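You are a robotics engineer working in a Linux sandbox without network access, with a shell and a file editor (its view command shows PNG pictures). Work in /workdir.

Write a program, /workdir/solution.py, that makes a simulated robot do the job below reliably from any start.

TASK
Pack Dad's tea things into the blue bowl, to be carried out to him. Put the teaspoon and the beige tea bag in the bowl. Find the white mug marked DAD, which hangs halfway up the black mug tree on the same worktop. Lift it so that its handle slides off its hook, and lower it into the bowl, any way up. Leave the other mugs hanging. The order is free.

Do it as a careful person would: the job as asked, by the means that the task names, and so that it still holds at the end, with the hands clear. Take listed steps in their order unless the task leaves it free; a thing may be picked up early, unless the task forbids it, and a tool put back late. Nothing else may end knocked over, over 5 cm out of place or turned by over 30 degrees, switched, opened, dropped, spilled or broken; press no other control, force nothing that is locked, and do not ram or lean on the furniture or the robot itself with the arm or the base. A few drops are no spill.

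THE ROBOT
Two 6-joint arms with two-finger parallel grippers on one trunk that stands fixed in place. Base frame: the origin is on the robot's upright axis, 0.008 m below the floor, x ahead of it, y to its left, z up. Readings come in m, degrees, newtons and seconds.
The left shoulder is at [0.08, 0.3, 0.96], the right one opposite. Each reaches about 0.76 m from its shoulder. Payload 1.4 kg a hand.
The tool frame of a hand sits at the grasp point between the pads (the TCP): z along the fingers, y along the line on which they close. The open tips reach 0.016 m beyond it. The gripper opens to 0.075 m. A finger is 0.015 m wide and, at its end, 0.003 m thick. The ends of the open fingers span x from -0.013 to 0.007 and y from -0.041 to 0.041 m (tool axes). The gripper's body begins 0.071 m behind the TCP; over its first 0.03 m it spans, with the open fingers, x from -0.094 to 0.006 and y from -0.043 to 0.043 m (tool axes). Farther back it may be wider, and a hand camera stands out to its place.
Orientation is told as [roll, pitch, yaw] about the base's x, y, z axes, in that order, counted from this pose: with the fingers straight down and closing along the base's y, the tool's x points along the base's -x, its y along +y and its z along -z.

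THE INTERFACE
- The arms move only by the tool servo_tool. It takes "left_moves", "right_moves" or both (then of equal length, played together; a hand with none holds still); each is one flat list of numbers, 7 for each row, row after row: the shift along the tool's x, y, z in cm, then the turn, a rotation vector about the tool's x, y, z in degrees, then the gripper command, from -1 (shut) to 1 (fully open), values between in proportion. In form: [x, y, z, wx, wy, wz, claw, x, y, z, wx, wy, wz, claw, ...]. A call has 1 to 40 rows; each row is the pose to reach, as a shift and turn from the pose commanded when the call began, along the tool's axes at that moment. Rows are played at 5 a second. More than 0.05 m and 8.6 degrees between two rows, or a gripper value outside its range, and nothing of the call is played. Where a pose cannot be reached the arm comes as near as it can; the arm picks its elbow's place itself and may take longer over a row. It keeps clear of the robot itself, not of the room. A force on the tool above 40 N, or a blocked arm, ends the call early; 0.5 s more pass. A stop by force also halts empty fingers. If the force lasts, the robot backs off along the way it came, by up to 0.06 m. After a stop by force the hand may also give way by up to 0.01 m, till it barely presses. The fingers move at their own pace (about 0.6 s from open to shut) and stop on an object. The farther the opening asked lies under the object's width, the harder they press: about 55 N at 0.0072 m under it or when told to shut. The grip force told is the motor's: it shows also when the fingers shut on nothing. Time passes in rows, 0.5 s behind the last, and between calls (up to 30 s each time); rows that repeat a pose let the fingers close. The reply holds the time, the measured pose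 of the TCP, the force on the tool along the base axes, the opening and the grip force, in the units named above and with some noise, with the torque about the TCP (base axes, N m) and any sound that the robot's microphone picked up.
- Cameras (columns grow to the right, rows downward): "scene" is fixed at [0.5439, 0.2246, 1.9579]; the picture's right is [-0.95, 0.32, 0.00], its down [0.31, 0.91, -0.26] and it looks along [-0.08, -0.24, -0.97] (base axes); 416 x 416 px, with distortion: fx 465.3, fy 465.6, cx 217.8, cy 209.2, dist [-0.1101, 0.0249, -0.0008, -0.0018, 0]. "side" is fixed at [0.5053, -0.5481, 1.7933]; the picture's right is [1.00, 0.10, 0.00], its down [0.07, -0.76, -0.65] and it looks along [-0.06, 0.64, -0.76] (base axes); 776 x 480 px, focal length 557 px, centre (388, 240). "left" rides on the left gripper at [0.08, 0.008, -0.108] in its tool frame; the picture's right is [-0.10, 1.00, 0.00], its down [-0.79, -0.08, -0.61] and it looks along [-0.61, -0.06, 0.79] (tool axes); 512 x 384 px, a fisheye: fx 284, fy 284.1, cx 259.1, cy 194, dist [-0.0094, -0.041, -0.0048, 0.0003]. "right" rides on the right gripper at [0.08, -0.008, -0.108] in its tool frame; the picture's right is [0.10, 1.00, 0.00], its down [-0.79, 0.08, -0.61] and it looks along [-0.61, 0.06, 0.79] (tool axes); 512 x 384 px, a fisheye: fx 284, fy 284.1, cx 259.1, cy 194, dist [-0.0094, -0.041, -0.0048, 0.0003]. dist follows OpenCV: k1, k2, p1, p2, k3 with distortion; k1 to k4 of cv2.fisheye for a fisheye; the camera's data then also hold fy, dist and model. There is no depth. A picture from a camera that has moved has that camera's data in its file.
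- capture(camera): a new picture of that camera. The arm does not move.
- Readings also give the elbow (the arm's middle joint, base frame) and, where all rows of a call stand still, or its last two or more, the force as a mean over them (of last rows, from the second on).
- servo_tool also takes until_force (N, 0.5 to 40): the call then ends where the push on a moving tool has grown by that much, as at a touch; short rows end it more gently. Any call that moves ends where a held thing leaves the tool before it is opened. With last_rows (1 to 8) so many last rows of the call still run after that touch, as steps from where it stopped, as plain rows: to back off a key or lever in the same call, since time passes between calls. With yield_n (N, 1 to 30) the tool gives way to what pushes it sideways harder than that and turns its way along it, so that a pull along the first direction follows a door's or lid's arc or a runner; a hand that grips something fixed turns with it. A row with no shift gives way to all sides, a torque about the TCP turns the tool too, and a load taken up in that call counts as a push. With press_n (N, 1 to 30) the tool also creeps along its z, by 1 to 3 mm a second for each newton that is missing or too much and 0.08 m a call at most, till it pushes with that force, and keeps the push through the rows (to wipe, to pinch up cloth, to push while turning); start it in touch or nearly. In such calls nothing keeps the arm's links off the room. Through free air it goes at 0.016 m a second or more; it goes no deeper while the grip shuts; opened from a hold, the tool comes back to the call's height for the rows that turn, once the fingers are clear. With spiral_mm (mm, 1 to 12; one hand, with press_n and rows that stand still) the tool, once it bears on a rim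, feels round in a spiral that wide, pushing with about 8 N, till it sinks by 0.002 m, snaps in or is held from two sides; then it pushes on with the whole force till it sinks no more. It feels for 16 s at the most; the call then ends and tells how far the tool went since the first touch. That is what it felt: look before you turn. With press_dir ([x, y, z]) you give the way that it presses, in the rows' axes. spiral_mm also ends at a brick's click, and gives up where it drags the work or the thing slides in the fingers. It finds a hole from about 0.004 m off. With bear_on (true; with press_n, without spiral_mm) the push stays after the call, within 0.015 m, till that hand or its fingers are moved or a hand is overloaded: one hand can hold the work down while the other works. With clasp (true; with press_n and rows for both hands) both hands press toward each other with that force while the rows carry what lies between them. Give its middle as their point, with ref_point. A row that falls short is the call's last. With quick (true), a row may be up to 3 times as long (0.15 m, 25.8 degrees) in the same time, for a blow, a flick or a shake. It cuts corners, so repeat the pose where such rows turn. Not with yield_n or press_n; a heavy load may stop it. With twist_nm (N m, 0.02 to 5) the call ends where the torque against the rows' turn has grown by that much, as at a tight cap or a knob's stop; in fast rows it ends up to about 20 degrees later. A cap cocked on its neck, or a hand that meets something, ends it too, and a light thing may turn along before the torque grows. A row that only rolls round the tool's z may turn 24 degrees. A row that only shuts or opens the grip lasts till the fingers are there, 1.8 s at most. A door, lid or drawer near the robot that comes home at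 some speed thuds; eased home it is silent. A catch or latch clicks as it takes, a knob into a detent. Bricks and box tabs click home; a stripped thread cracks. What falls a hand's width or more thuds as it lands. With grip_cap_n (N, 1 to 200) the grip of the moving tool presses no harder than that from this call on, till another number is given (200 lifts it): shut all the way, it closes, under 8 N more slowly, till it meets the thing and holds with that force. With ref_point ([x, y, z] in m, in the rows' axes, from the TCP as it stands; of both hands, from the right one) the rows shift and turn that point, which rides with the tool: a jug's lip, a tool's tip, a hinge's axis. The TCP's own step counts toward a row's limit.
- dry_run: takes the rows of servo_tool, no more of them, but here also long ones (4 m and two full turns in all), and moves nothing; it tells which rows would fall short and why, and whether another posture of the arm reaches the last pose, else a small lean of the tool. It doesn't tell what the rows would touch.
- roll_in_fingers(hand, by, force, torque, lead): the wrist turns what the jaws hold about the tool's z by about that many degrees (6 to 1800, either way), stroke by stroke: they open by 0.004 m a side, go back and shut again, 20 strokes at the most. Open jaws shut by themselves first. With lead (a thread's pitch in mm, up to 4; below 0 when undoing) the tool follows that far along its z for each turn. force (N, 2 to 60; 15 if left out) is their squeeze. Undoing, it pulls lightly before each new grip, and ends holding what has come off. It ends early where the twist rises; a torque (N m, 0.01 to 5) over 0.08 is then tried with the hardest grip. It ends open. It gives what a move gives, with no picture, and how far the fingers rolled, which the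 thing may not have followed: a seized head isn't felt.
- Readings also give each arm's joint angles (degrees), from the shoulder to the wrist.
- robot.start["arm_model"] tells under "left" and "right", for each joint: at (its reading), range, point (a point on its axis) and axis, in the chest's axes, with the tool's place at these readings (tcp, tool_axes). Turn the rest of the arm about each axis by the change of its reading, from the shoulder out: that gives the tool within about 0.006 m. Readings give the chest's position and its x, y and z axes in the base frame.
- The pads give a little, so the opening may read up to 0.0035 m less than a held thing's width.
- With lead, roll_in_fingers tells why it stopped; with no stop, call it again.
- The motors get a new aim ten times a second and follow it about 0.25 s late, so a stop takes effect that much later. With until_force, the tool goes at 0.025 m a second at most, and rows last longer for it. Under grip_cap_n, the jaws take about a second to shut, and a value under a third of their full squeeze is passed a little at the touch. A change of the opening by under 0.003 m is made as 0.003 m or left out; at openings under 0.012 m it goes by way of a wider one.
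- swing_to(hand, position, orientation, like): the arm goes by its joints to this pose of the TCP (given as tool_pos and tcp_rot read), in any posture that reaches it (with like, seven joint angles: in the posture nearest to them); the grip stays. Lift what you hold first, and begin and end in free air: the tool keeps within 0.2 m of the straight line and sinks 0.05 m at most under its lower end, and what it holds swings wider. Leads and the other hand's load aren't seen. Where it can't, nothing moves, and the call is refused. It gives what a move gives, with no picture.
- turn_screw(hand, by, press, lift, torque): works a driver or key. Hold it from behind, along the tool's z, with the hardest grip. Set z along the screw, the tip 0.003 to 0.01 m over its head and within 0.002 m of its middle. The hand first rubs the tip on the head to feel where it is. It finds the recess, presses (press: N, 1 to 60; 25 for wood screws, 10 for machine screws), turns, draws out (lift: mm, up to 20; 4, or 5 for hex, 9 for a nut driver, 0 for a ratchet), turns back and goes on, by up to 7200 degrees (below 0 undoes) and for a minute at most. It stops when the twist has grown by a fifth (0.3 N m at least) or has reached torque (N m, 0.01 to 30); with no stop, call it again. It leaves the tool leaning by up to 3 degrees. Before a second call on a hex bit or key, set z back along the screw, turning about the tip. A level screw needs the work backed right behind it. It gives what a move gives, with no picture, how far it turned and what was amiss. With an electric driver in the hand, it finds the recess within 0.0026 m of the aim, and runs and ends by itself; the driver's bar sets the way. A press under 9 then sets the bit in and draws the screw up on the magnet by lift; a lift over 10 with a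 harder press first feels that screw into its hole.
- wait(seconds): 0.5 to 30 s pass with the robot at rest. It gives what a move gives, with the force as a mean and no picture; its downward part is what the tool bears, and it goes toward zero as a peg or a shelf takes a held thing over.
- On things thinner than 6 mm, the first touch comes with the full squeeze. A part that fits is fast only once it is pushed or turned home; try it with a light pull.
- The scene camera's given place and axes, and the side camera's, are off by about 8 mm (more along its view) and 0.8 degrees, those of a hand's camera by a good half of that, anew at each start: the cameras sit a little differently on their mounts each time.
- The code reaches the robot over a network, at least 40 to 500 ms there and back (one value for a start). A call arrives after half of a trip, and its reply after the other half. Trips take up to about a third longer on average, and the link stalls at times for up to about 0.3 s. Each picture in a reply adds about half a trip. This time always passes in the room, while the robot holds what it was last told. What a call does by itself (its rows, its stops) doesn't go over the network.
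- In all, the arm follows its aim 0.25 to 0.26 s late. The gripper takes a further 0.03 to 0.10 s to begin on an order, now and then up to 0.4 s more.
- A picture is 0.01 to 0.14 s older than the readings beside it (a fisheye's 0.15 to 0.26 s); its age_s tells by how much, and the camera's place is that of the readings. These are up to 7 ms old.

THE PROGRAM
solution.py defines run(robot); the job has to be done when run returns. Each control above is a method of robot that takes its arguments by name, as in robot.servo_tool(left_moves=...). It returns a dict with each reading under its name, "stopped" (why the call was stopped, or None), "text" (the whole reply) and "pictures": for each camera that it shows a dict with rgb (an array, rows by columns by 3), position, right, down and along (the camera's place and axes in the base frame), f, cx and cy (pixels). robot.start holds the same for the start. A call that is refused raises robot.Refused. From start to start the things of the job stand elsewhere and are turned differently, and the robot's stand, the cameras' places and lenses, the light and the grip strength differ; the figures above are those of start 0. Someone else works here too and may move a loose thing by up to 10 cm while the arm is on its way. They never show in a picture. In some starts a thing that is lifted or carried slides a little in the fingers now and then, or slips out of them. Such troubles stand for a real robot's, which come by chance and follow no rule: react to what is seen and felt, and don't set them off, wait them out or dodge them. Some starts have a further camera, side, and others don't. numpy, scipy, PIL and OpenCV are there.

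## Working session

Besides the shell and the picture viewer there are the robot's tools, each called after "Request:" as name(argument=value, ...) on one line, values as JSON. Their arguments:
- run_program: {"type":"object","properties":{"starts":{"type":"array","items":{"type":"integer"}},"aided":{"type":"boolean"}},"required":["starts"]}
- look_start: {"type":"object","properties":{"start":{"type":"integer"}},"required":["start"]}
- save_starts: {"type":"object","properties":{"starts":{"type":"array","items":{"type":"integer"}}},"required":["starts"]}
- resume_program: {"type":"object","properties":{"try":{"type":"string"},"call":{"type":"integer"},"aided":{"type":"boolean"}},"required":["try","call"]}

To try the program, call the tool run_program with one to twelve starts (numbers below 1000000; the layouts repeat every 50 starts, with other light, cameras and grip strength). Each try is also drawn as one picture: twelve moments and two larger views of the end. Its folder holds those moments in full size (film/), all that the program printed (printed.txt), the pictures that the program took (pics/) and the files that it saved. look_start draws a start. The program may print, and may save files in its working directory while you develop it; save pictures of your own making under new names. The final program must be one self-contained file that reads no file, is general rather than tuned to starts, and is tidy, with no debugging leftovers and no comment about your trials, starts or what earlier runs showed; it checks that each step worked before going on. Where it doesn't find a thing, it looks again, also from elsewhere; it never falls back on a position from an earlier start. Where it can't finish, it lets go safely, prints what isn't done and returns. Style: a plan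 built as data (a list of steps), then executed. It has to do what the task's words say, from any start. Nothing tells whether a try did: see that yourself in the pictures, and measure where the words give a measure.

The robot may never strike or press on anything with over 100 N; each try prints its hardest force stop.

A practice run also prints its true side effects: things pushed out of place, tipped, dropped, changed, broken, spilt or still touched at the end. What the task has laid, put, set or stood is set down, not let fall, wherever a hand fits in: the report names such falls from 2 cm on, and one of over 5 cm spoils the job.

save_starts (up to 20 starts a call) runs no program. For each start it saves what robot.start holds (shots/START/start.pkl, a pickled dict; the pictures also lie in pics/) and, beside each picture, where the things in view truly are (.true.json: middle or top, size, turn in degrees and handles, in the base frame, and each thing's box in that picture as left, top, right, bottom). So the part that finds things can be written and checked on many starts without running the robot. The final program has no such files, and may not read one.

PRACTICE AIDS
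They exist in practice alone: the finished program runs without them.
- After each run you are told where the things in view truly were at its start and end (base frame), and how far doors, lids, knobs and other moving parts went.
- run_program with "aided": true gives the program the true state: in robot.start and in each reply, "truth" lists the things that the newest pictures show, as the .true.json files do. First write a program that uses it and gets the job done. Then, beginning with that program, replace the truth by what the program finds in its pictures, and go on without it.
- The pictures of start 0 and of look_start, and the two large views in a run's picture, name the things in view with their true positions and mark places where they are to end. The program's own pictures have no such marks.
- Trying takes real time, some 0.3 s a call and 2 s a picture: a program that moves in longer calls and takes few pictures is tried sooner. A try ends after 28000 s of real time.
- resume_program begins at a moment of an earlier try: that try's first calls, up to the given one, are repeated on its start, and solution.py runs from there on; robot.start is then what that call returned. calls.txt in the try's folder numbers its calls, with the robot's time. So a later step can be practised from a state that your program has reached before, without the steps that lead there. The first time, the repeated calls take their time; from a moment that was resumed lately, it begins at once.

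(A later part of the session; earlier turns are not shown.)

```bash
cd /workdir && cat src/d_vision* src/e_world*; cat dev/ends.py; ls runs | tail -20
```

```text
# ------------------------------------------------------------------------------------ vision

Match = namedtuple("Match", "pose information support share")


def sample(image, pixels):
    flat = pixels.reshape(len(pixels), -1, 2).astype(np.float32)
    values = cv2.remap(image, flat, None, cv2.INTER_LINEAR, borderMode=cv2.BORDER_REPLICATE)
    return values.reshape(pixels.shape[:-1] + image.shape[2:])


def edge_field(image, colour, blur):
    """For each pixel the way towards more of a colour mix, about 1 long on a clear edge."""
    smooth = cv2.GaussianBlur(np.sqrt(image) @ colour.astype(np.float32), (0, 0), blur)
    slope = np.dstack([cv2.Sobel(smooth, -1, 1, 0), cv2.Sobel(smooth, -1, 0, 1)]) * blur / 8
    return slope / np.sqrt(length(slope)[..., None] ** 2 + 0.05**2)


def sketch(outline):
    """A few samples of an outline, all of one colour mix."""
    outline = outline[(outline[:, 2] == outline[0, 2]).all(1)]
    return outline[::1 + len(outline) // 90]


class View:
    """A picture with its lens. Points are given in the camera's axes."""

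    def __init__(self, camera, picture):
        self.camera = camera
        image = cv2.GaussianBlur(picture["rgb"].astype(np.float32), (0, 0), 0.7)
        self.image = image / np.maximum(np.percentile(image, 92, axis=(0, 1)), 20).astype(np.float32)
        self.told = shift(picture["position"])
        axes = np.transpose([picture["right"], picture["down"], picture["along"]])
        self.told[:3, :3] = Rotation.from_matrix(axes).as_matrix()
        self.focal = np.array([picture["f"], picture.get("fy", picture["f"])])
        self.centre = np.array([picture["cx"], picture["cy"]])
        self.distortion = picture.get("dist", np.zeros(5))
        self.fisheye = picture.get("model") == "fisheye"
        self.free = np.zeros(image.shape[:2], np.uint8)
        self.free[3:-3, 3:-3] = 1
        if self.fisheye:
            rows, columns = np.indices(self.free.shape)
            self.free[np.hypot(columns - self.centre[0], rows - self.centre[1]) > 268] = 0

    def pixels(self, points):
        x, y, z = np.moveaxis(points, -1, 0)
        k = self.distortion
        if self.fisheye:
            r = np.hypot(x, y) + 1e-12
            angle = np.minimum(np.arctan2(r, z), 1.3)
            gain = angle * np.polyval([*k[::-1], 1], angle**2) / r
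            return np.stack([x * gain, y * gain], -1) * self.focal + self.centre
        x, y = np.clip([x, y] / np.maximum(z, 1e-3), -1.2, 1.2)
        r2 = x * x + y * y
        gain = np.polyval([k[4], k[1], k[0], 1], r2)
        u = x * gain + 2 * k[2] * x * y + k[3] * (r2 + 2 * x * x)
        v = y * gain + 2 * k[3] * x * y + k[2] * (r2 + 2 * y * y)
        return np.stack([u, v], -1) * self.focal + self.centre

    def shows(self, points):
        column, row = np.moveaxis(np.round(self.pixels(points)).astype(int), -1, 0)
        height, width = self.free.shape
        return self.free[np.clip(row, 0, height - 1), np.clip(column, 0, width - 1)] > 0

    def cover_hand(self, tool, opening):
        """Leave out the parts of the picture that the hand itself fills."""
        finger = np.array([(0.007, 0, 0.016), (-0.007, 0, 0.014), (0.007, 0.003, 0.016), (0.007, 0.024, -0.048),
                           (0.007, 0.024, -0.07), (0.007, 0, -0.07), (-0.06, 0, -0.06)]) + Y * opening / 2
        for part in (finger, finger * (1, -1, 1), block((-0.094, 0.008), (-0.047, 0.047), (-0.06, -0.1))):
            edge = silhouette(place(tool, part), np.zeros(3))[:, 0]
            polygon = [np.round(self.pixels(edge)).astype(np.int32)]
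            cv2.fillPoly(self.free, polygon, 0)
            cv2.polylines(self.free, polygon, True, 0, 7)

    def normals(self, pose, outline):
        """The outline's pixels and their outward directions."""
        pixels = self.pixels(place(pose, outline[:, 0]))
        tangent = unit(self.pixels(place(pose, outline[:, 0] + 1e-4 * outline[:, 1])) - pixels)
        return pixels, tangent[..., ::-1] * (1, -1)

    def edges(self, pixels, normals, colours, reach):
        """How far along each normal the best edge lies, and whether there is one."""
        offsets = np.arange(-reach - 1.5, reach + 1.6, 0.5)
        line = pixels[:, None] + offsets[:, None] * normals[:, None]
        beside = normals[:, None, ::-1] * (1, -1)
        profile = sum(sample(self.image, line + k * beside) for k in (-1, 0, 1)) / 3
        profile = np.einsum("nki,ni->nk", profile, colours)
        drop = profile[:, :-2] - profile[:, 2:]
        before, here, after = drop[:, :-2], drop[:, 1:-1], drop[:, 2:]
        offsets = offsets[2:-2]
        peak = (here >= before) & (here > after) & (here > 0.018)
        merit = peak * np.sqrt(np.abs(here)) * np.exp(-(offsets / reach) ** 2)
        best = np.arange(len(pixels)), merit.argmax(1)
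        bend = np.minimum(before - 2 * here + after, -1e-6)
        return offsets[best[1]] + (peak * 0.25 * (before - after) / bend)[best], peak[best]

    def refine(self, outline_at, start, prior, guess=np.zeros(6), reaches=(8, 5, 3, 2)):
        """Pull a pose onto the picture's edges; outline_at(pose) gives the outline and what shows of it."""
        m, stiffness = guess.copy(), inv(prior)
        nudges = np.r_[[1e-4] * 3, [0.05] * 3]
        for reach in reaches:
            pose = start @ twist(m)
            if reach in (reaches[0], reaches[-1]):
                outline, shown = outline_at(pose)
                outline = outline[shown]
                if len(outline) < 10:
                    return Match(pose, np.zeros((6, 6)), 0.0, shown.mean())
            pixels, normals = self.normals(pose, outline)
            gaps, found = self.edges(pixels, normals, outline[:, 2], reach)
            nudged = self.pixels(place(start @ twist(m + np.diag(nudges)), outline[:, 0]))
            slopes = np.einsum("kni,ni->nk", nudged - pixels, normals) / nudges
            step, scale = np.zeros(6), max(0.5, reach / 4)
            for _ in range(5):
                weights = found / (1 + ((gaps - slopes @ step) / scale) ** 2) / (1.5 * scale) ** 2
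                pull = slopes.T * weights
                step = np.linalg.solve(pull @ slopes + stiffness, pull @ gaps - stiffness @ m)
            m += step
        blur = pull.sum(1)      # blur widens or narrows the whole outline, which tells nothing of its pose
        information = pull @ slopes - np.outer(blur, blur) / (weights.sum() + 0.3**-2)
        support = np.mean(found & (np.abs(gaps - slopes @ step) < 1.2))
        return Match(start @ twist(m), information, support, shown.mean())

    def match(self, outline_at, start, prior):
        """Try many poses within the prior, and refine the likeliest."""
        outline, shown = outline_at(start)
        if shown.sum() < 10:
            return Match(start, np.zeros((6, 6)), 0.0, shown.mean())
        outline = sketch(outline[shown])
        draws = np.random.default_rng(0).normal(size=(1500, 6))
        guesses = draws @ np.linalg.cholesky(prior).T
        _, normals = self.normals(start, outline)
        pixels = self.pixels(place(start @ twist(guesses), outline[:, 0]))
        merit = -np.einsum("kni,ni->k", sample(edge_field(self.image, outline[0, 2], 2.0), pixels), normals)
        best = Match(start, np.zeros((6, 6)), 0.0, shown.mean())
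        for guess in [*guesses[np.argsort(-merit)[:3]], np.zeros(6)]:
            match = self.refine(outline_at, start, prior, guess)
            if match.support * match.share > best.support * best.share:
                best = match
            if best.support > 0.85:
                break
        return best


# ------------------------------------------------------------------------ the model of the room

# support: how much of the outline must lie on edges to follow a thing; proof: what it takes to find it anew.
Thing = namedtuple("Thing", "outline distance support proof height")
FLAT = ("tea bag", "teaspoon")
NOMINAL_WORKTOP = 0.91
JOINT_ERRORS = np.diag(np.array([1.2, 2, 2.5, 2.5, 3, 3.5]) ** 2)
ARM_PLAY = spread(0.0015, 0.3)
FIXED_CAMERA_ERROR = spread((0.008, 0.008, 0.014), 0.8)
MOUNT_ERROR = spread((0.005, 0.005, 0.008), 0.4)
ON_WORKTOP = spread((0.02, 0.02, 0.0004), (0.3, 0.3, 12))
IN_BOWL = spread((0.012, 0.012, 0.006), 12)
SHAPE_ERROR = spread(0.0005, 0.5)


def anywhere(poses):
    return np.ones(poses.shape[:-2])


class World:
    """A Kalman filter over the things' poses and the errors of arms and cameras."""

    def __init__(self, start):
        self.hooks = list(HOOKS)
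        self.things = {
            "bowl": Thing(bowl_outline, bowl_distance, 0.5, 0.22, BOWL_HEIGHT),
            "tree": Thing(lambda eye: tree_outline(eye, self.hooks), lambda points: tree_distance(points, self.hooks),
                          0.4, 0.1, 0.18),
            "room": Thing(room_outline, room_distance, 0.5, 0.15, 0),
            "mug": Thing(mug_outline, mug_distance, 0.45, 0.5, MUG_RADIUS),
            "tea bag": Thing(bag_outline, bag_distance, 0.7, 0.5, 0.005),
            "teaspoon": Thing(spoon_outline, spoon_distance, 0.6, 0.58, 0.004)}
        names = [*self.things, "worktop", "scene", "side", *SIDES, *(side + " play" for side in SIDES)]
        self.slot = {name: np.arange(6) + 6 * i for i, name in enumerate(names)}
        self.x, self.cov = np.zeros(6 * len(names)), np.zeros((6 * len(names),) * 2)
        self.bearer = {}        # what each known thing rests on: the worktop, a hand or the bowl
        self.anchor = {}        # its pose there
        self.reading, self.width, self.told_mount, self.mount, self.last_look = {}, {}, {}, {}, {}
        self.note(start)
        self.loosen("worktop", spread((0, 0, 0.012), 0))
        self.loosen("scene", FIXED_CAMERA_ERROR)
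        self.loosen("side", FIXED_CAMERA_ERROR)
        for side in SIDES:
            self.loosen(side, JOINT_ERRORS)
            self.loosen(side + " play", ARM_PLAY)
            tool = self.last_look[side] = self.reading[side]
            self.mount[side] = self.told_mount[side] = inv(tool) @ View(side, start["pictures"][side]).told
            self.update(lambda x: (origin(self.tool(side, x)) - origin(tool)) / 0.008)

    # The state

    def note(self, reply):
        for side in SIDES:
            self.reading[side], self.width[side] = read_tool(reply, side), reply[f"{side}_width"]

    def loosen(self, name, covariance, keep=1.0):
        """Add doubt about a part of the state, after fading what was known by the factor keep."""
        i = self.slot[name]
        self.x[i] *= keep
        self.cov[i] *= keep
        self.cov[:, i] *= keep
        self.cov[np.ix_(i, i)] += covariance

    def put(self, name, pose, covariance, bearer="worktop"):
        self.bearer[name] = bearer
        self.anchor[name] = inv(self.pose(bearer)) @ pose
        self.loosen(name, covariance, keep=0)

    def forget(self, name):
        self.bearer.pop(name, None)
        self.anchor.pop(name, None)

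    def borne_by(self, bearer):
        return [name for name in self.bearer if self.bearer[name] == bearer]

    def part(self, name, x=None):
        return (self.x if x is None else x)[..., self.slot[name]]

    def height(self):
        return NOMINAL_WORKTOP + self.part("worktop")[2]

    def pose(self, name, x=None):
        if name in SIDES:
            return self.tool(name, x)
        offset = twist(self.part(name, x))
        return offset if name == "worktop" else self.pose(self.bearer[name], x) @ self.anchor[name] @ offset

    def joints(self, side, x=None):
        return joints_for(side, self.reading[side]) + self.part(side, x)

    def tool(self, side, x=None):
        """Where the tool truly is."""
        return links(side, self.joints(side, x))[-1] @ twist(self.part(side + " play", x))

    def eye(self, view, x=None):
        if view.camera in SIDES:
            return self.tool(view.camera, x) @ self.mount[view.camera]
        return view.told @ twist(self.part(view.camera, x))

    def linearise(self, measure, x):
        values = measure(np.vstack([x, x + 1e-5 * np.eye(len(x))]))
        return values[0], (values[1:] - values[0]).T / 1e-5

    def update(self, misfit):
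        """Take in a measurement; misfit(x) is its error in standard deviations."""
        x = self.x
        for _ in range(3):
            error, slopes = self.linearise(misfit, x)
            gain = self.cov @ slopes.T @ inv(slopes @ self.cov @ slopes.T + np.eye(len(error)))
            x = self.x - gain @ (error + slopes @ (self.x - x))
        cov = self.cov - gain @ slopes @ self.cov
        self.x, self.cov = x, (cov + cov.T) / 2

    def calibrate(self, side, pictures):
        """Find how a camera sits on its hand from the open fingers' outlines; tell whether both were seen."""
        mount = self.told_mount[side]
        outline = moved(inv(mount), fingers_outline(origin(mount)))
        matches = [View(side, picture).match(lambda _: (outline, np.ones(len(outline), bool)), np.eye(4), MOUNT_ERROR)
                   for picture in pictures]
        best = max(matches, key=lambda match: match.support)
        self.mount[side] = mount @ inv(best.pose)
        return best.support > 0.65

    # Distances

    def distance(self, points, skip=()):
        """From points to the nearest thing, piece of furniture or arm that is not named in skip."""
        nearest = np.full(points.shape[:-1], 1.0)
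        for name in self.anchor.keys() - set(skip):
            nearest = np.minimum(nearest, self.things[name].distance(place(inv(self.pose(name)), points)))
        if "room" in self.anchor and "worktop" not in skip:
            nearest = np.minimum(nearest, worktop_distance(place(inv(self.pose("room")), points)))
        for side in SIDES.keys() - set(skip):
            frames = links(side, self.joints(side))
            spine = np.array([origin(f) for f in (*frames[:4], frames[4] @ shift((-0.03, 0, -0.05)))])
            nearest = np.minimum(nearest, to_path(points, spine) - 0.055)
        return nearest

    def in_sight(self, eye, points, skip):
        """Whether nothing lies between each point and the eye."""
        steps = np.r_[0.003:0.12:0.004, 0.12:0.75:0.015]
        rays = eye - points
        probes = points[:, None] + unit(rays)[:, None] * np.minimum(steps, length(rays)[:, None])[..., None]
        below = ["worktop"] if eye[2] > self.height() else []
        return self.distance(probes, {*FLAT, *below, *skip}).min(1) > -0.001

    # Seeing

    def view(self, camera, picture):
        view = View(camera, picture)
        if camera in SIDES:
            view.cover_hand(inv(self.mount[camera]), self.width[camera])
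            tool = self.reading[camera] = view.told @ inv(self.told_mount[camera])
            travel = untwist(inv(self.last_look[camera]) @ tool)
            keep = 0.95 * np.exp(-length(travel[:3]) / 0.15 - length(travel[3:]) / 40)
            self.loosen(camera + " play", (1 - keep**2) * ARM_PLAY, keep)
            self.last_look[camera] = tool
        return view

    def outliner(self, view, name):
        """A function from a thing's pose before the camera to its outline and what shows of it."""
        thing, eye = self.things[name], self.eye(view)

        def outline_at(pose):
            outline = thing.outline(origin(inv(pose)))
            points = place(eye @ pose, outline[:, 0])
            shown = view.shows(place(pose, outline[:, 0]))
            shown[shown] = self.in_sight(origin(eye), points[shown], (name, view.camera))
            return outline, shown
        return outline_at

    def expect(self, view, name):
        """A thing's pose before the camera, and its covariance."""
        pose = inv(self.eye(view)) @ self.pose(name)
        _, slopes = self.linearise(lambda x: untwist(inv(self.eye(view, x) @ pose) @ self.pose(name, x)), self.x)
        return pose, slopes @ self.cov @ slopes.T + SHAPE_ERROR

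    def absorb(self, view, name, match):
        values, vectors = np.linalg.eigh(match.information @ inv(np.eye(6) + SHAPE_ERROR @ match.information))
        root = vectors * np.sqrt(np.maximum(values, 0))
        self.update(lambda x: untwist(inv(self.eye(view, x) @ match.pose) @ self.pose(name, x)) @ root)

    def track(self, view, name):
        """Look for a thing where it should be: True if seen, False if gone, None if in doubt."""
        pose, doubt = self.expect(view, name)
        if name in FLAT and unit(origin(inv(pose)))[2] < 0.17:      # edge-on
            return None
        nudge = spread((0.004, 0.004, 0), (0, 0, 3 * (name != "room")))
        match = view.match(self.outliner(view, name), pose, 2 * doubt + nudge)
        if match.support < self.things[name].support or match.share < 0.25:
            return False if match.share > 0.5 and match.support < 0.7 * self.things[name].support else None
        jump = untwist(inv(pose) @ match.pose)
        if jump @ match.information @ np.linalg.solve(np.eye(6) + doubt @ match.information, jump) > 30:
            if match.support < 0.65 or match.share < 0.5:
                return None
            self.loosen(name, 9 * nudge)
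        self.absorb(view, name, match)
        return True

    def sweep(self, view, name, postures, centre, radius, allowed):
        """The likeliest poses for a thing in one of the postures, from the picture laid flat."""
        cell, margin = 0.002, 0.45 if name == "room" else 0.2
        inner, border = int(radius / cell), int(margin / cell)
        ticks = np.arange(-inner - border, inner + border + 1) * cell
        level = np.r_[centre[:2], self.height() + self.things[name].height]
        eye = self.eye(view)
        plane = place(inv(eye), level + np.stack([*np.meshgrid(ticks, ticks), np.zeros((len(ticks),) * 2)], -1))
        steep = length(plane) < 4 * (eye[2, 3] - level[2])
        colour = self.things[name].outline(Z)[0, 2]
        field = edge_field(sample(view.image, view.pixels(plane)), colour, 1.2) * (view.shows(plane) & steep)[..., None]
        size = 2 * inner + 1
        coarse = np.linspace(-radius, radius, size // 5)
        spots = np.stack([*np.meshgrid(coarse, coarse), np.zeros((len(coarse),) * 2)], -1)
        peaks = []
        for posture in postures:
            pose = shift((*centre[:2], self.height())) @ posture
            outline = sketch(moved(pose, self.things[name].outline(place(inv(pose), origin(eye))[0])))
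            rays = np.stack([outline[:, 0], outline[:, 0] + 1e-3 * outline[:, 1]]) - origin(eye)
            flat = (origin(eye) + rays * ((level[2] - eye[2, 3]) / rays[..., 2:]) - level)[..., :2]
            inward = unit(flat[1] - flat[0])[:, ::-1] * (1, -1)
            merit = np.zeros((size, size), np.float32)
            for (column, row), way in zip(np.round(flat[0] / cell).astype(int) + border, inward.astype(np.float32)):
                if 0 <= min(row, column) and max(row, column) <= 2 * border:
                    patch = field[row:row + size, column:column + size]
                    merit += patch[..., 0] * way[0] + patch[..., 1] * way[1]
            merit *= cv2.resize(allowed(shift(spots) @ pose).astype(np.uint8), merit.shape,
                                interpolation=cv2.INTER_NEAREST)
            for _ in range(3):
                _, top, _, spot = cv2.minMaxLoc(merit)
                if top > 0.12 * len(outline):
                    peaks.append((top / len(outline), shift((*(np.array(spot) - inner) * cell, 0)) @ pose))
                cv2.circle(merit, spot, 12, 0, -1)
        return [pose for _, pose in sorted(peaks, key=lambda peak: -peak[0])[:6]]

    def search(self, view, name, postures, centre, radius, allowed=anywhere, doubt=ON_WORKTOP, bearer="worktop", rigour=1.0):
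        """Look for a thing all over an area, and take it into the model if it is there."""
        before = self.bearer.copy(), self.anchor.copy(), self.x.copy(), self.cov.copy()
        found = []
        for pose in self.sweep(view, name, postures, centre, radius, allowed):
            self.put(name, pose, doubt / 9)
            match = view.refine(self.outliner(view, name), *self.expect(view, name), reaches=(5, 3, 2))
            proof = match.support**2 * match.share
            if match.support >= self.things[name].support and proof > rigour * self.things[name].proof:
                found.append((proof, pose, match))
        self.bearer, self.anchor, self.x, self.cov = before
        if found:
            _, pose, match = max(found, key=lambda entry: entry[0])
            self.put(name, pose, doubt, bearer)
            self.absorb(view, name, match)
        return bool(found)


# ends.py RUNPREFIX.. : crops of the last film frame + last hand pic around the bowl
import sys,glob,pickle,cv2,numpy as np
ims=[]
for d in sorted(sum([glob.glob(f'/workdir/runs/{a}*') for a in sys.argv[1:]],[])):
    f=cv2.imread(d+'/film.png'); big=f[600:,:640]
    g=(big[...,1].astype(int)-big[...,0]>100)&(big[...,1].astype(int)-big[...,2]>100)
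    ys,xs=np.nonzero(g); last=cv2.imread(sorted(glob.glob(d+'/film/*.png'))[-1]); H,W=last.shape[:2]
    k=400/H; x0=(640-W*k)/2
    cx,cy=((xs.min()+6-x0)/k,np.median(ys[xs<xs.min()+3])/k) if len(xs) else (W/2,H/2)
    r=50; c=cv2.getRectSubPix(last,(2*r,2*r),(float(cx),float(cy))); c=cv2.resize(c,(250,250),interpolation=cv2.INTER_CUBIC)
    c=(255*(c/255.)**.7).astype('uint8'); cv2.putText(c,d.split('/')[-1],(3,14),0,.5,(0,255,255),1); ims.append(c)
while len(ims)%5: ims.append(ims[0]*0)
cv2.imwrite('/workdir/dev/z.jpg',np.vstack([np.hstack(ims[i:i+5]) for i in range(0,len(ims),5)]))
034_start371
034_start373
034_start377
034_start382
035_start404
035_start410
035_start418
035_start420
035_start424
035_start428
035_start434
035_start436
035_start441
035_start445
035_start447
035_start449
036_start410
036_start428
037_start410
037_start428
```

```bash
cd /workdir && ./mk final && cp solution.py dev/final_038.py && wc -l solution.py && grep -n "open(\|pickle\|truth" solution.py; python3 -m pyflakes solution.py 2>&1 | head
```

```text
1649 solution.py
python3.13: No module named pyflakes
```

Request:
run_program(starts=[450,451,452,453,454,455,456,457,458,459,460,461])

```text
start 450: the program ran to its end; ended at 237 s after 119 calls; force stops 0; side effects: none; picture: runs/038_start450/film.png
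truly, at the start (base frame, m): teaspoon middle [0.524, -0.188, 0.921], turned -176.0 degrees; cereal bowl middle [0.52, 0.035, 0.948], turned -3.0 degrees; tea bag middle [0.577, 0.169, 0.921], turned 64.0 degrees; mug middle [0.66, 0.201, 1.108], turned 165.0 degrees; microwave stop button middle [0.616, -0.439, 0.964], slid to -0.0 (shut 0.0, open 0.002); microwave start button middle [0.616, -0.483, 0.964], slid to -0.0 (shut 0.0, open 0.002); microwave door middle [0.634, -0.221, 1.061], turned to 0.0 degrees (shut 0.0, open 100.0); microwave time dial middle [0.607, -0.461, 1.066], turned to 0.0 degrees (shut 0.0, open 330.0); mug middle [0.711, 0.256, 0.993], turned 110.0 degrees; mug middle [0.686, 0.118, 0.993], turned -130.0 degrees
truly, at the end (base frame, m): teaspoon middle [0.583, 0.06, 0.981], turned -128.0 degrees; cereal bowl middle [0.52, 0.035, 0.948], turned -3.0 degrees; tea bag middle [0.513, 0.039, 0.932], turned 83.0 degrees; mug middle [0.508, 0.031, 0.985], turned 168.0 degrees; microwave door middle [0.634, -0.221, 1.061], turned to 0.0 degrees (shut 0.0, open 100.0); microwave time dial middle [0.607, -0.461, 1.066], turned to 0.0 degrees (shut 0.0, open 330.0); microwave stop button middle [0.616, -0.439, 0.964], slid to -0.0 (shut 0.0, open 0.002); mug middle [0.686, 0.118, 0.993], turned -130.0 degrees; microwave start button middle [0.616, -0.483, 0.964], slid to -0.0 (shut 0.0, open 0.002)
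truly, parts that move: microwave stop button slides from 0 (shut) to 2 (open) mm: -0 at the start, -0 to -0 on the way, -0 at the end; microwave start button slides from 0 (shut) to 2 (open) mm: -0 at the start, -0 to -0 on the way, -0 at the end; microwave door turns from 0 (shut) to 100 (open) degrees: 0 at the start, 0 to 0 on the way, 0 at the end; microwave time dial turns from 0 (shut) to 330 (open) degrees: 0 at the start, 0 to 0 on the way, 0 at the end; microwave turntable turns from 0 (shut) to 90 (open) degrees: 0 at the start, 0 to 0 on the way, 0 at the end; pan cupboard door turns from 0 (shut) to 108 (open) degrees: 0 at the start, 0 to 0 on the way, 0 at the end

start 451: the program ran to its end; ended at 196 s after 119 calls; force stops 0; side effects: none; picture: runs/038_start451/film.png
truly, at the start (base frame, m): teaspoon middle [0.499, -0.119, 0.919], turned 111.0 degrees; cereal bowl middle [0.531, 0.07, 0.947], turned 76.0 degrees; tea bag middle [0.6, 0.222, 0.919], turned 119.0 degrees; mug middle [0.668, 0.215, 1.107], turned 169.0 degrees; microwave stop button middle [0.676, -0.413, 0.963], slid to -0.0 (shut 0.0, open 0.002); microwave start button middle [0.68, -0.456, 0.963], slid to -0.0 (shut 0.0, open 0.002); microwave door middle [0.675, -0.194, 1.06], turned to 0.0 degrees (shut 0.0, open 100.0); microwave time dial middle [0.669, -0.435, 1.064], turned to 0.0 degrees (shut 0.0, open 330.0); mug middle [0.713, 0.274, 0.992], turned 114.0 degrees; mug middle [0.7, 0.135, 0.992], turned -126.0 degrees
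truly, at the end (base frame, m): teaspoon middle [0.556, 0.08, 0.959], turned 163.0 degrees; cereal bowl middle [0.531, 0.07, 0.947], turned 76.0 degrees; tea bag middle [0.532, 0.07, 0.926], turned 164.0 degrees; mug middle [0.512, 0.07, 1.002], turned 173.0 degrees; microwave door middle [0.675, -0.194, 1.06], turned to 0.0 degrees (shut 0.0, open 100.0)
truly, parts that move: microwave stop button slides from 0 (shut) to 2 (open) mm: -0 at the start, -0 to -0 on the way, -0 at the end; microwave start button slides from 0 (shut) to 2 (open) mm: -0 at the start, -0 to -0 on the way, -0 at the end; microwave door turns from 0 (shut) to 100 (open) degrees: 0 at the start, 0 to 0 on the way, 0 at the end; microwave time dial turns from 0 (shut) to 330 (open) degrees: 0 at the start, 0 to 0 on the way, 0 at the end; microwave turntable turns from 0 (shut) to 90 (open) degrees: 0 at the start, 0 to 0 on the way, 0 at the end; pan cupboard door turns from 0 (shut) to 108 (open) degrees: 0 at the start, 0 to 0 on the way, 0 at the end

start 452: the program ran to its end; ended at 280 s after 131 calls; force stops 0; side effects: none; picture: runs/038_start452/film.png
truly, at the start (base frame, m): teaspoon middle [0.54, -0.278, 0.912], turned 104.0 degrees; cereal bowl middle [0.547, -0.117, 0.939], turned 86.0 degrees; tea bag middle [0.562, 0.04, 0.912], turned -153.0 degrees; mug middle [0.68, 0.022, 1.1], turned 164.0 degrees; microwave door middle [0.65, -0.423, 1.052], turned to 0.0 degrees (shut 0.0, open 100.0); pan cupboard door middle [0.497, -0.222, 0.508], turned to 0.0 degrees (shut 0.0, open 108.0); microwave stop button middle [0.63, -0.64, 0.956], slid to -0.0 (shut 0.0, open 0.002); mug middle [0.705, -0.061, 0.985], turned -131.0 degrees; mug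 middle [0.731, 0.077, 0.985], turned 109.0 degrees
truly, at the end (base frame, m): teaspoon middle [0.557, -0.068, 0.959], turned -57.0 degrees; cereal bowl middle [0.547, -0.116, 0.939], turned 87.0 degrees; tea bag middle [0.547, -0.117, 0.919], turned -142.0 degrees; mug middle [0.528, -0.123, 0.986], turned -178.0 degrees; microwave door middle [0.65, -0.423, 1.052], turned to 0.0 degrees (shut 0.0, open 100.0)
truly, parts that move: microwave door turns from 0 (shut) to 100 (open) degrees: 0 at the start, 0 to 0 on the way, 0 at the end; pan cupboard door turns from 0 (shut) to 108 (open) degrees: 0 at the start, 0 to 0 on the way, 0 at the end; microwave stop button slides from 0 (shut) to 2 (open) mm: -0 at the start, -0 to -0 on the way, -0 at the end; microwave turntable turns from 0 (shut) to 90 (open) degrees: 0 at the start, 0 to 0 on the way, 0 at the end; microwave time dial turns from 0 (shut) to 330 (open) degrees: 0 at the start, 0 to 0 on the way, 0 at the end
Trying to lower the mug marked DAD into the bowl: the mug lies otherwise than the grip was planned for

start 453: the program ran to its end; ended at 210 s after 114 calls; force stops 0; side effects: none; picture: runs/038_start453/film.png
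truly, at the start (base frame, m): teaspoon middle [0.564, -0.183, 0.909], turned 44.0 degrees; cereal bowl middle [0.583, -0.009, 0.936], turned -112.0 degrees; tea bag middle [0.595, 0.21, 0.909], turned 160.0 degrees; mug middle [0.748, 0.122, 1.097], turned 159.0 degrees; microwave stop button middle [0.612, -0.459, 0.953], slid to -0.0 (shut 0.0, open 0.002); microwave start button middle [0.608, -0.503, 0.953], slid to -0.0 (shut 0.0, open 0.002); microwave time dial middle [0.601, -0.48, 1.054], turned to 0.0 degrees (shut 0.0, open 330.0); microwave door middle [0.651, -0.244, 1.049], turned to 0.0 degrees (shut 0.0, open 100.0); mug middle [0.804, 0.172, 0.982], turned 104.0 degrees
truly, at the end (base frame, m): teaspoon middle [0.58, 0.034, 0.955], turned -50.0 degrees; cereal bowl middle [0.583, -0.009, 0.936], turned -112.0 degrees; tea bag middle [0.584, -0.008, 0.916], turned 147.0 degrees; mug middle [0.569, -0.027, 0.979], turned 165.0 degrees; microwave door middle [0.651, -0.244, 1.049], turned to 0.0 degrees (shut 0.0, open 100.0); microwave time dial middle [0.601, -0.48, 1.054], turned to 0.0 degrees (shut 0.0, open 330.0); microwave stop button middle [0.612, -0.459, 0.953], slid to -0.0 (shut 0.0, open 0.002)
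truly, parts that move: microwave stop button slides from 0 (shut) to 2 (open) mm: -0 at the start, -0 to -0 on the way, -0 at the end; microwave start button slides from 0 (shut) to 2 (open) mm: -0 at the start, -0 to -0 on the way, -0 at the end; microwave time dial turns from 0 (shut) to 330 (open) degrees: 0 at the start, 0 to 0 on the way, 0 at the end; microwave door turns from 0 (shut) to 100 (open) degrees: 0 at the start, 0 to 0 on the way, 0 at the end; microwave turntable turns from 0 (shut) to 90 (open) degrees: 0 at the start, 0 to 0 on the way, 0 at the end; pan cupboard door turns from 0 (shut) to 108 (open) degrees: 0 at the start, 0 to 0 on the way, 0 at the end

start 454: the program ran to its end; ended at 195 s after 116 calls; force stops 0; side effects: none; picture: runs/038_start454/film.png
truly, at the start (base frame, m): teaspoon middle [0.519, -0.276, 0.916], turned 8.0 degrees; cereal bowl middle [0.558, -0.073, 0.943], turned -89.0 degrees; tea bag middle [0.568, 0.069, 0.916], turned -106.0 degrees; mug middle [0.688, 0.051, 1.104], turned 166.0 degrees; microwave stop button middle [0.663, -0.584, 0.96], slid to -0.0 (shut 0.0, open 0.002); microwave time dial middle [0.655, -0.607, 1.061], turned to 0.0 degrees (shut 0.0, open 330.0); mug middle [0.736, 0.107, 0.989], turned 111.0 degrees; microwave door middle [0.674, -0.366, 1.056], turned to 0.0 degrees (shut 0.0, open 100.0)
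truly, at the end (base frame, m): teaspoon middle [0.53, -0.059, 0.955], turned -57.0 degrees; cereal bowl middle [0.559, -0.073, 0.943], turned -88.0 degrees; tea bag middle [0.558, -0.051, 0.931], turned -86.0 degrees; mug middle [0.559, -0.086, 0.986], turned 167.0 degrees; microwave door middle [0.674, -0.366, 1.056], turned to 0.0 degrees (shut 0.0, open 100.0)
truly, parts that move: microwave stop button slides from 0 (shut) to 2 (open) mm: -0 at the start, -0 to -0 on the way, -0 at the end; microwave time dial turns from 0 (shut) to 330 (open) degrees: 0 at the start, 0 to 0 on the way, 0 at the end; microwave door turns from 0 (shut) to 100 (open) degrees: 0 at the start, 0 to 0 on the way, 0 at the end; microwave turntable turns from 0 (shut) to 90 (open) degrees: 0 at the start, 0 to 0 on the way, 0 at the end; pan cupboard door turns from 0 (shut) to 108 (open) degrees: 0 at the start, 0 to 0 on the way, 0 at the end; microwave start button slides from 0 (shut) to 2 (open) mm: -0 at the start, -0 to -0 on the way, -0 at the end

start 455: the program ran to its end; ended at 204 s after 119 calls; force stops 0; side effects: none; picture: runs/038_start455/film.png
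truly, at the start (base frame, m): teaspoon middle [0.513, -0.127, 0.917], turned 170.0 degrees; cereal bowl middle [0.505, 0.034, 0.944], turned 12.0 degrees; tea bag middle [0.615, 0.182, 0.917], turned -143.0 degrees; mug middle [0.673, 0.142, 1.104], turned 158.0 degrees; microwave stop button middle [0.559, -0.475, 0.96], slid to -0.0 (shut 0.0, open 0.002); microwave start button middle [0.554, -0.518, 0.96], slid to -0.0 (shut 0.0, open 0.002); microwave door middle [0.601, -0.26, 1.057], turned to 0.0 degrees (shut 0.0, open 100.0); microwave time dial middle [0.547, -0.495, 1.062], turned to 0.0 degrees (shut 0.0, open 330.0); mug middle [0.729, 0.19, 0.989], turned 103.0 degrees; mug middle [0.689, 0.057, 0.989], turned -137.0 degrees; mug tree middle [0.747, 0.112, 1.121], turned -97.0 degrees
truly, at the end (base frame, m): teaspoon middle [0.513, 0.07, 0.957], turned -137.0 degrees; cereal bowl middle [0.505, 0.034, 0.944], turned 12.0 degrees; tea bag middle [0.517, 0.04, 0.93], turned -167.0 degrees; mug middle [0.5, 0.031, 0.987], turned 92.0 degrees; microwave door middle [0.601, -0.26, 1.057], turned to 0.0 degrees (shut 0.0, open 100.0); microwave time dial middle [0.547, -0.495, 1.062], turned to 0.0 degrees (shut 0.0, open 330.0); microwave stop button middle [0.559, -0.475, 0.96], slid to -0.0 (shut 0.0, open 0.002); microwave start button middle [0.554, -0.518, 0.96], slid to -0.0 (shut 0.0, open 0.002)
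truly, parts that move: microwave stop button slides from 0 (shut) to 2 (open) mm: -0 at the start, -0 to -0 on the way, -0 at the end; microwave start button slides from 0 (shut) to 2 (open) mm: -0 at the start, -0 to -0 on the way, -0 at the end; microwave door turns from 0 (shut) to 100 (open) degrees: 0 at the start, 0 to 0 on the way, 0 at the end; microwave time dial turns from 0 (shut) to 330 (open) degrees: 0 at the start, 0 to 0 on the way, 0 at the end; microwave turntable turns from 0 (shut) to 90 (open) degrees: 0 at the start, 0 to 0 on the way, 0 at the end; pan cupboard door turns from 0 (shut) to 108 (open) degrees: 0 at the start, 0 to 0 on the way, 0 at the end

start 456: the program ran to its end; ended at 200 s after 115 calls; force stops 0; side effects: none; picture: runs/038_start456/film.png
truly, at the start (base frame, m): teaspoon middle [0.553, -0.146, 0.909], turned -41.0 degrees; cereal bowl middle [0.563, 0.117, 0.936], turned -160.0 degrees; tea bag middle [0.642, 0.281, 0.909], turned 86.0 degrees; mug middle [0.704, 0.27, 1.096], turned 168.0 degrees; microwave stop button middle [0.695, -0.383, 0.952], slid to -0.0 (shut 0.0, open 0.002); microwave start button middle [0.697, -0.427, 0.952], slid to -0.0 (shut 0.0, open 0.002); microwave time dial middle [0.687, -0.405, 1.054], turned to 0.0 degrees (shut 0.0, open 330.0); microwave door middle [0.701, -0.164, 1.049], turned to 0.0 degrees (shut 0.0, open 100.0); mug middle [0.734, 0.189, 0.981], turned -127.0 degrees; mug middle [0.751, 0.327, 0.981], turned 113.0 degrees; mug tree middle [0.782, 0.253, 1.113], turned -87.0 degrees
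truly, at the end (base frame, m): teaspoon middle [0.571, 0.161, 0.955], turned -62.0 degrees; cereal bowl middle [0.563, 0.117, 0.936], turned -160.0 degrees; tea bag middle [0.563, 0.118, 0.916], turned 103.0 degrees; mug middle [0.537, 0.109, 0.985], turned -155.0 degrees; microwave door middle [0.701, -0.164, 1.049], turned to 0.0 degrees (shut 0.0, open 100.0)
truly, parts that move: microwave stop button slides from 0 (shut) to 2 (open) mm: -0 at the start, -0 to -0 on the way, -0 at the end; microwave start button slides from 0 (shut) to 2 (open) mm: -0 at the start, -0 to -0 on the way, -0 at the end; microwave time dial turns from 0 (shut) to 330 (open) degrees: 0 at the start, 0 to 0 on the way, 0 at the end; microwave door turns from 0 (shut) to 100 (open) degrees: 0 at the start, 0 to 0 on the way, 0 at the end; microwave turntable turns from 0 (shut) to 90 (open) degrees: 0 at the start, 0 to 0 on the way, 0 at the end; pan cupboard door turns from 0 (shut) to 108 (open) degrees: 0 at the start, 0 to 0 on the way, 0 at the end

start 457: the program ran to its end; ended at 200 s after 116 calls; force stops 0; side effects: none; picture: runs/038_start457/film.png
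truly, at the start (base frame, m): teaspoon middle [0.599, -0.217, 0.91], turned 152.0 degrees; cereal bowl middle [0.552, -0.061, 0.937], turned -89.0 degrees; tea bag middle [0.6, 0.072, 0.91], turned -95.0 degrees; mug middle [0.681, 0.063, 1.097], turned 166.0 degrees; microwave door middle [0.668, -0.389, 1.05], turned to 0.0 degrees (shut 0.0, open 100.0); mug middle [0.73, 0.119, 0.982], turned 111.0 degrees; microwave stop button middle [0.656, -0.607, 0.953], slid to -0.0 (shut 0.0, open 0.002); pan cupboard door middle [0.508, -0.194, 0.505], turned to 0.0 degrees (shut 0.0, open 108.0); microwave start button middle [0.657, -0.651, 0.953], slid to -0.0 (shut 0.0, open 0.002); mug middle [0.709, -0.019, 0.982], turned -129.0 degrees; microwave time dial middle [0.648, -0.629, 1.055], turned to 0.0 degrees (shut 0.0, open 330.0)
truly, at the end (base frame, m): teaspoon middle [0.586, -0.049, 0.953], turned 148.0 degrees; cereal bowl middle [0.552, -0.061, 0.937], turned -89.0 degrees; tea bag middle [0.553, -0.061, 0.916], turned -121.0 degrees; mug middle [0.536, -0.077, 0.985], turned -164.0 degrees; microwave door middle [0.668, -0.389, 1.05], turned to 0.0 degrees (shut 0.0, open 100.0)
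truly, parts that move: microwave door turns from 0 (shut) to 100 (open) degrees: 0 at the start, 0 to 0 on the way, 0 at the end; microwave stop button slides from 0 (shut) to 2 (open) mm: -0 at the start, -0 to -0 on the way, -0 at the end; pan cupboard door turns from 0 (shut) to 108 (open) degrees: 0 at the start, 0 to 0 on the way, 0 at the end; microwave start button slides from 0 (shut) to 2 (open) mm: -0 at the start, -0 to -0 on the way, -0 at the end; microwave time dial turns from 0 (shut) to 330 (open) degrees: 0 at the start, 0 to 0 on the way, 0 at the end; microwave turntable turns from 0 (shut) to 90 (open) degrees: 0 at the start, 0 to 0 on the way, 0 at the end

start 458: the program ran to its end; ended at 226 s after 123 calls; force stops 0; side effects: none; picture: runs/038_start458/film.png
truly, at the start (base frame, m): teaspoon middle [0.561, -0.171, 0.917], turned -115.0 degrees; cereal bowl middle [0.597, 0.013, 0.944], turned 34.0 degrees; tea bag middle [0.544, 0.193, 0.917], turned -38.0 degrees; mug middle [0.764, 0.174, 1.104], turned 163.0 degrees; microwave stop button middle [0.654, -0.415, 0.96], slid to -0.0 (shut 0.0, open 0.002); microwave start button middle [0.653, -0.459, 0.96], slid to -0.0 (shut 0.0, open 0.002); microwave time dial middle [0.644, -0.437, 1.062], turned to 0.0 degrees (shut 0.0, open 330.0); microwave door middle [0.677, -0.198, 1.057], turned to 0.0 degrees (shut 0.0, open 100.0); bakeware cupboard door middle [0.512, -0.515, 0.512], turned to 0.0 degrees (shut 0.0, open 108.0); mug middle [0.816, 0.228, 0.989], turned 108.0 degrees
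truly, at the end (base frame, m): teaspoon middle [0.617, 0.041, 0.958], turned -166.0 degrees; cereal bowl middle [0.597, 0.013, 0.944], turned 34.0 degrees; tea bag middle [0.598, 0.012, 0.923], turned -31.0 degrees; mug middle [0.578, 0.011, 0.987], turned 106.0 degrees; microwave door middle [0.677, -0.198, 1.057], turned to 0.0 degrees (shut 0.0, open 100.0); microwave time dial middle [0.644, -0.437, 1.062], turned to 0.0 degrees (shut 0.0, open 330.0)
truly, parts that move: microwave stop button slides from 0 (shut) to 2 (open) mm: -0 at the start, -0 to -0 on the way, -0 at the end; microwave start button slides from 0 (shut) to 2 (open) mm: -0 at the start, -0 to -0 on the way, -0 at the end; microwave time dial turns from 0 (shut) to 330 (open) degrees: 0 at the start, 0 to 0 on the way, 0 at the end; microwave door turns from 0 (shut) to 100 (open) degrees: 0 at the start, 0 to 0 on the way, 0 at the end; bakeware cupboard door turns from 0 (shut) to 108 (open) degrees: 0 at the start, 0 to 0 on the way, 0 at the end; microwave turntable turns from 0 (shut) to 90 (open) degrees: 0 at the start, 0 to 0 on the way, 0 at the end; pan cupboard door turns from 0 (shut) to 108 (open) degrees: 0 at the start, 0 to 0 on the way, 0 at the end

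start 459: the program ran to its end; ended at 279 s after 130 calls; force stops 0; side effects: none; picture: runs/038_start459/film.png
truly, at the start (base frame, m): teaspoon middle [0.569, -0.266, 0.907], turned 140.0 degrees; cereal bowl middle [0.568, -0.062, 0.934], turned 145.0 degrees; tea bag middle [0.554, 0.163, 0.907], turned 57.0 degrees; mug middle [0.742, 0.135, 1.094], turned 161.0 degrees; microwave stop button middle [0.628, -0.451, 0.95], slid to -0.0 (shut 0.0, open 0.002); microwave start button middle [0.625, -0.494, 0.95], slid to -0.0 (shut 0.0, open 0.002); microwave door middle [0.659, -0.235, 1.047], turned to 0.0 degrees (shut 0.0, open 100.0); microwave time dial middle [0.617, -0.472, 1.052], turned to 0.0 degrees (shut 0.0, open 330.0); mug middle [0.796, 0.187, 0.979], turned 106.0 degrees; microwave turntable middle [0.833, -0.255, 0.952], turned to 0.0 degrees (shut 0.0, open 90.0)
truly, at the end (base frame, m): teaspoon middle [0.588, -0.031, 0.949], turned -160.0 degrees; cereal bowl middle [0.568, -0.062, 0.934], turned 145.0 degrees; tea bag middle [0.569, -0.061, 0.914], turned 61.0 degrees; mug middle [0.558, -0.069, 0.977], turned 108.0 degrees; microwave door middle [0.659, -0.235, 1.047], turned to 0.0 degrees (shut 0.0, open 100.0); microwave time dial middle [0.617, -0.472, 1.052], turned to 0.0 degrees (shut 0.0, open 330.0)
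truly, parts that move: microwave stop button slides from 0 (shut) to 2 (open) mm: -0 at the start, -0 to -0 on the way, -0 at the end; microwave start button slides from 0 (shut) to 2 (open) mm: -0 at the start, -0 to -0 on the way, -0 at the end; microwave door turns from 0 (shut) to 100 (open) degrees: 0 at the start, 0 to 0 on the way, 0 at the end; microwave time dial turns from 0 (shut) to 330 (open) degrees: 0 at the start, 0 to 0 on the way, 0 at the end; microwave turntable turns from 0 (shut) to 90 (open) degrees: 0 at the start, 0 to 0 on the way, 0 at the end; pan cupboard door turns from 0 (shut) to 108 (open) degrees: 0 at the start, 0 to 0 on the way, 0 at the end; left fryer dial turns from 0 (shut) to 270 (open) degrees: 0 at the start, 0 to 0 on the way, 0 at the end
Trying to put the teaspoon in the bowl: the teaspoon no longer shows where it was

start 460: the program ran to its end; ended at 192 s after 111 calls; force stops 0; side effects: none; picture: runs/038_start460/film.png
truly, at the start (base frame, m): teaspoon middle [0.639, -0.123, 0.913], turned 144.0 degrees; cereal bowl middle [0.545, 0.086, 0.94], turned -87.0 degrees; tea bag middle [0.57, 0.233, 0.913], turned -22.0 degrees; mug middle [0.671, 0.213, 1.101], turned 168.0 degrees; microwave stop button middle [0.661, -0.412, 0.957], slid to -0.0 (shut 0.0, open 0.002); microwave start button middle [0.663, -0.456, 0.957], slid to -0.0 (shut 0.0, open 0.002); microwave door middle [0.667, -0.194, 1.053], turned to 0.0 degrees (shut 0.0, open 100.0); microwave time dial middle [0.653, -0.434, 1.058], turned to 0.0 degrees (shut 0.0, open 330.0); mug middle [0.719, 0.271, 0.986], turned 113.0 degrees; mug middle [0.701, 0.132, 0.986], turned -127.0 degrees; mug tree middle [0.75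, 0.196, 1.117], turned -87.0 degrees
truly, at the end (base frame, m): teaspoon middle [0.637, -0.023, 0.913], turned 145.0 degrees; cereal bowl middle [0.545, 0.087, 0.94], turned -87.0 degrees; tea bag middle [0.545, 0.086, 0.92], turned -45.0 degrees; mug middle [0.537, 0.083, 0.976], turned -146.0 degrees; microwave door middle [0.667, -0.194, 1.053], turned to 0.0 degrees (shut 0.0, open 100.0); microwave time dial middle [0.653, -0.434, 1.058], turned to 0.0 degrees (shut 0.0, open 330.0)
truly, parts that move: microwave stop button slides from 0 (shut) to 2 (open) mm: -0 at the start, -0 to -0 on the way, -0 at the end; microwave start button slides from 0 (shut) to 2 (open) mm: -0 at the start, -0 to -0 on the way, -0 at the end; microwave door turns from 0 (shut) to 100 (open) degrees: 0 at the start, 0 to 0 on the way, 0 at the end; microwave time dial turns from 0 (shut) to 330 (open) degrees: 0 at the start, 0 to 0 on the way, 0 at the end; microwave turntable turns from 0 (shut) to 90 (open) degrees: 0 at the start, 0 to 0 on the way, 0 at the end; pan cupboard door turns from 0 (shut) to 108 (open) degrees: 0 at the start, 0 to 0 on the way, 0 at the end
Trying to put the teaspoon in the bowl: the teaspoon no longer shows where it was
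Trying to put the teaspoon in the bowl: found no safe grip on the teaspoon
Trying to put the teaspoon in the bowl: found no safe grip on the teaspoon
Trying to put the teaspoon in the bowl: found no safe grip on the teaspoon
Trying to put the teaspoon in the bowl: found no safe grip on the teaspoon
Trying to put the teaspoon in the bowl: found no safe grip on the teaspoon
Trying to put the teaspoon in the bowl: found no safe grip on the teaspoon
Trying to put the teaspoon in the bowl: found no safe grip on the teaspoon
Trying to put the teaspoon in the bowl: found no safe grip on the teaspoon
Trying to put the teaspoon in the bowl: found no safe grip on the teaspoon
Not done: put the teaspoon in the bowl

start 461: the program ran to its end; ended at 235 s after 117 calls; force stops 0; side effects: none; picture: runs/038_start461/film.png
truly, at the start (base frame, m): teaspoon middle [0.621, -0.215, 0.914], turned 177.0 degrees; cereal bowl middle [0.59, 0.061, 0.941], turned -84.0 degrees; tea bag middle [0.558, 0.222, 0.914], turned 107.0 degrees; mug middle [0.729, 0.207, 1.102], turned 168.0 degrees; microwave stop button middle [0.725, -0.446, 0.958], slid to -0.0 (shut 0.0, open 0.002); microwave door middle [0.73, -0.228, 1.054], turned to 0.0 degrees (shut 0.0, open 100.0); microwave start button middle [0.728, -0.49, 0.958], slid to -0.0 (shut 0.0, open 0.002); mug middle [0.776, 0.264, 0.987], turned 113.0 degrees; microwave time dial middle [0.718, -0.468, 1.059], turned to 0.0 degrees (shut 0.0, open 330.0); mug middle [0.76, 0.126, 0.987], turned -127.0 degrees; mug tree middle [0.808, 0.19, 1.118], turned -87.0 degrees
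truly, at the end (base frame, m): teaspoon middle [0.626, 0.038, 0.958], turned -162.0 degrees; cereal bowl middle [0.59, 0.061, 0.941], turned -84.0 degrees; tea bag middle [0.591, 0.062, 0.923], turned 155.0 degrees; mug middle [0.581, 0.077, 0.989], turned 134.0 degrees
truly, parts that move: microwave stop button slides from 0 (shut) to 2 (open) mm: -0 at the start, -0 to -0 on the way, -0 at the end; microwave door turns from 0 (shut) to 100 (open) degrees: 0 at the start, 0 to 0 on the way, 0 at the end; microwave start button slides from 0 (shut) to 2 (open) mm: -0 at the start, -0 to -0 on the way, -0 at the end; microwave time dial turns from 0 (shut) to 330 (open) degrees: 0 at the start, 0 to 0 on the way, 0 at the end; microwave turntable turns from 0 (shut) to 90 (open) degrees: 0 at the start, 0 to 0 on the way, 0 at the end; pan cupboard door turns from 0 (shut) to 108 (open) degrees: 0 at the start, 0 to 0 on the way, 0 at the end
```

```bash
cd /workdir && python3 dev/ends.py 038 && ls runs/038_start450/pics | tail -15
```

```text
115_left.png
118_left.json
118_left.png
119_scene.json
119_scene.png
121_left.json
121_left.png
126_left.json
126_left.png
144_scene.json
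144_scene.png
145_scene.json
145_scene.png
146_scene.json
146_scene.png
```

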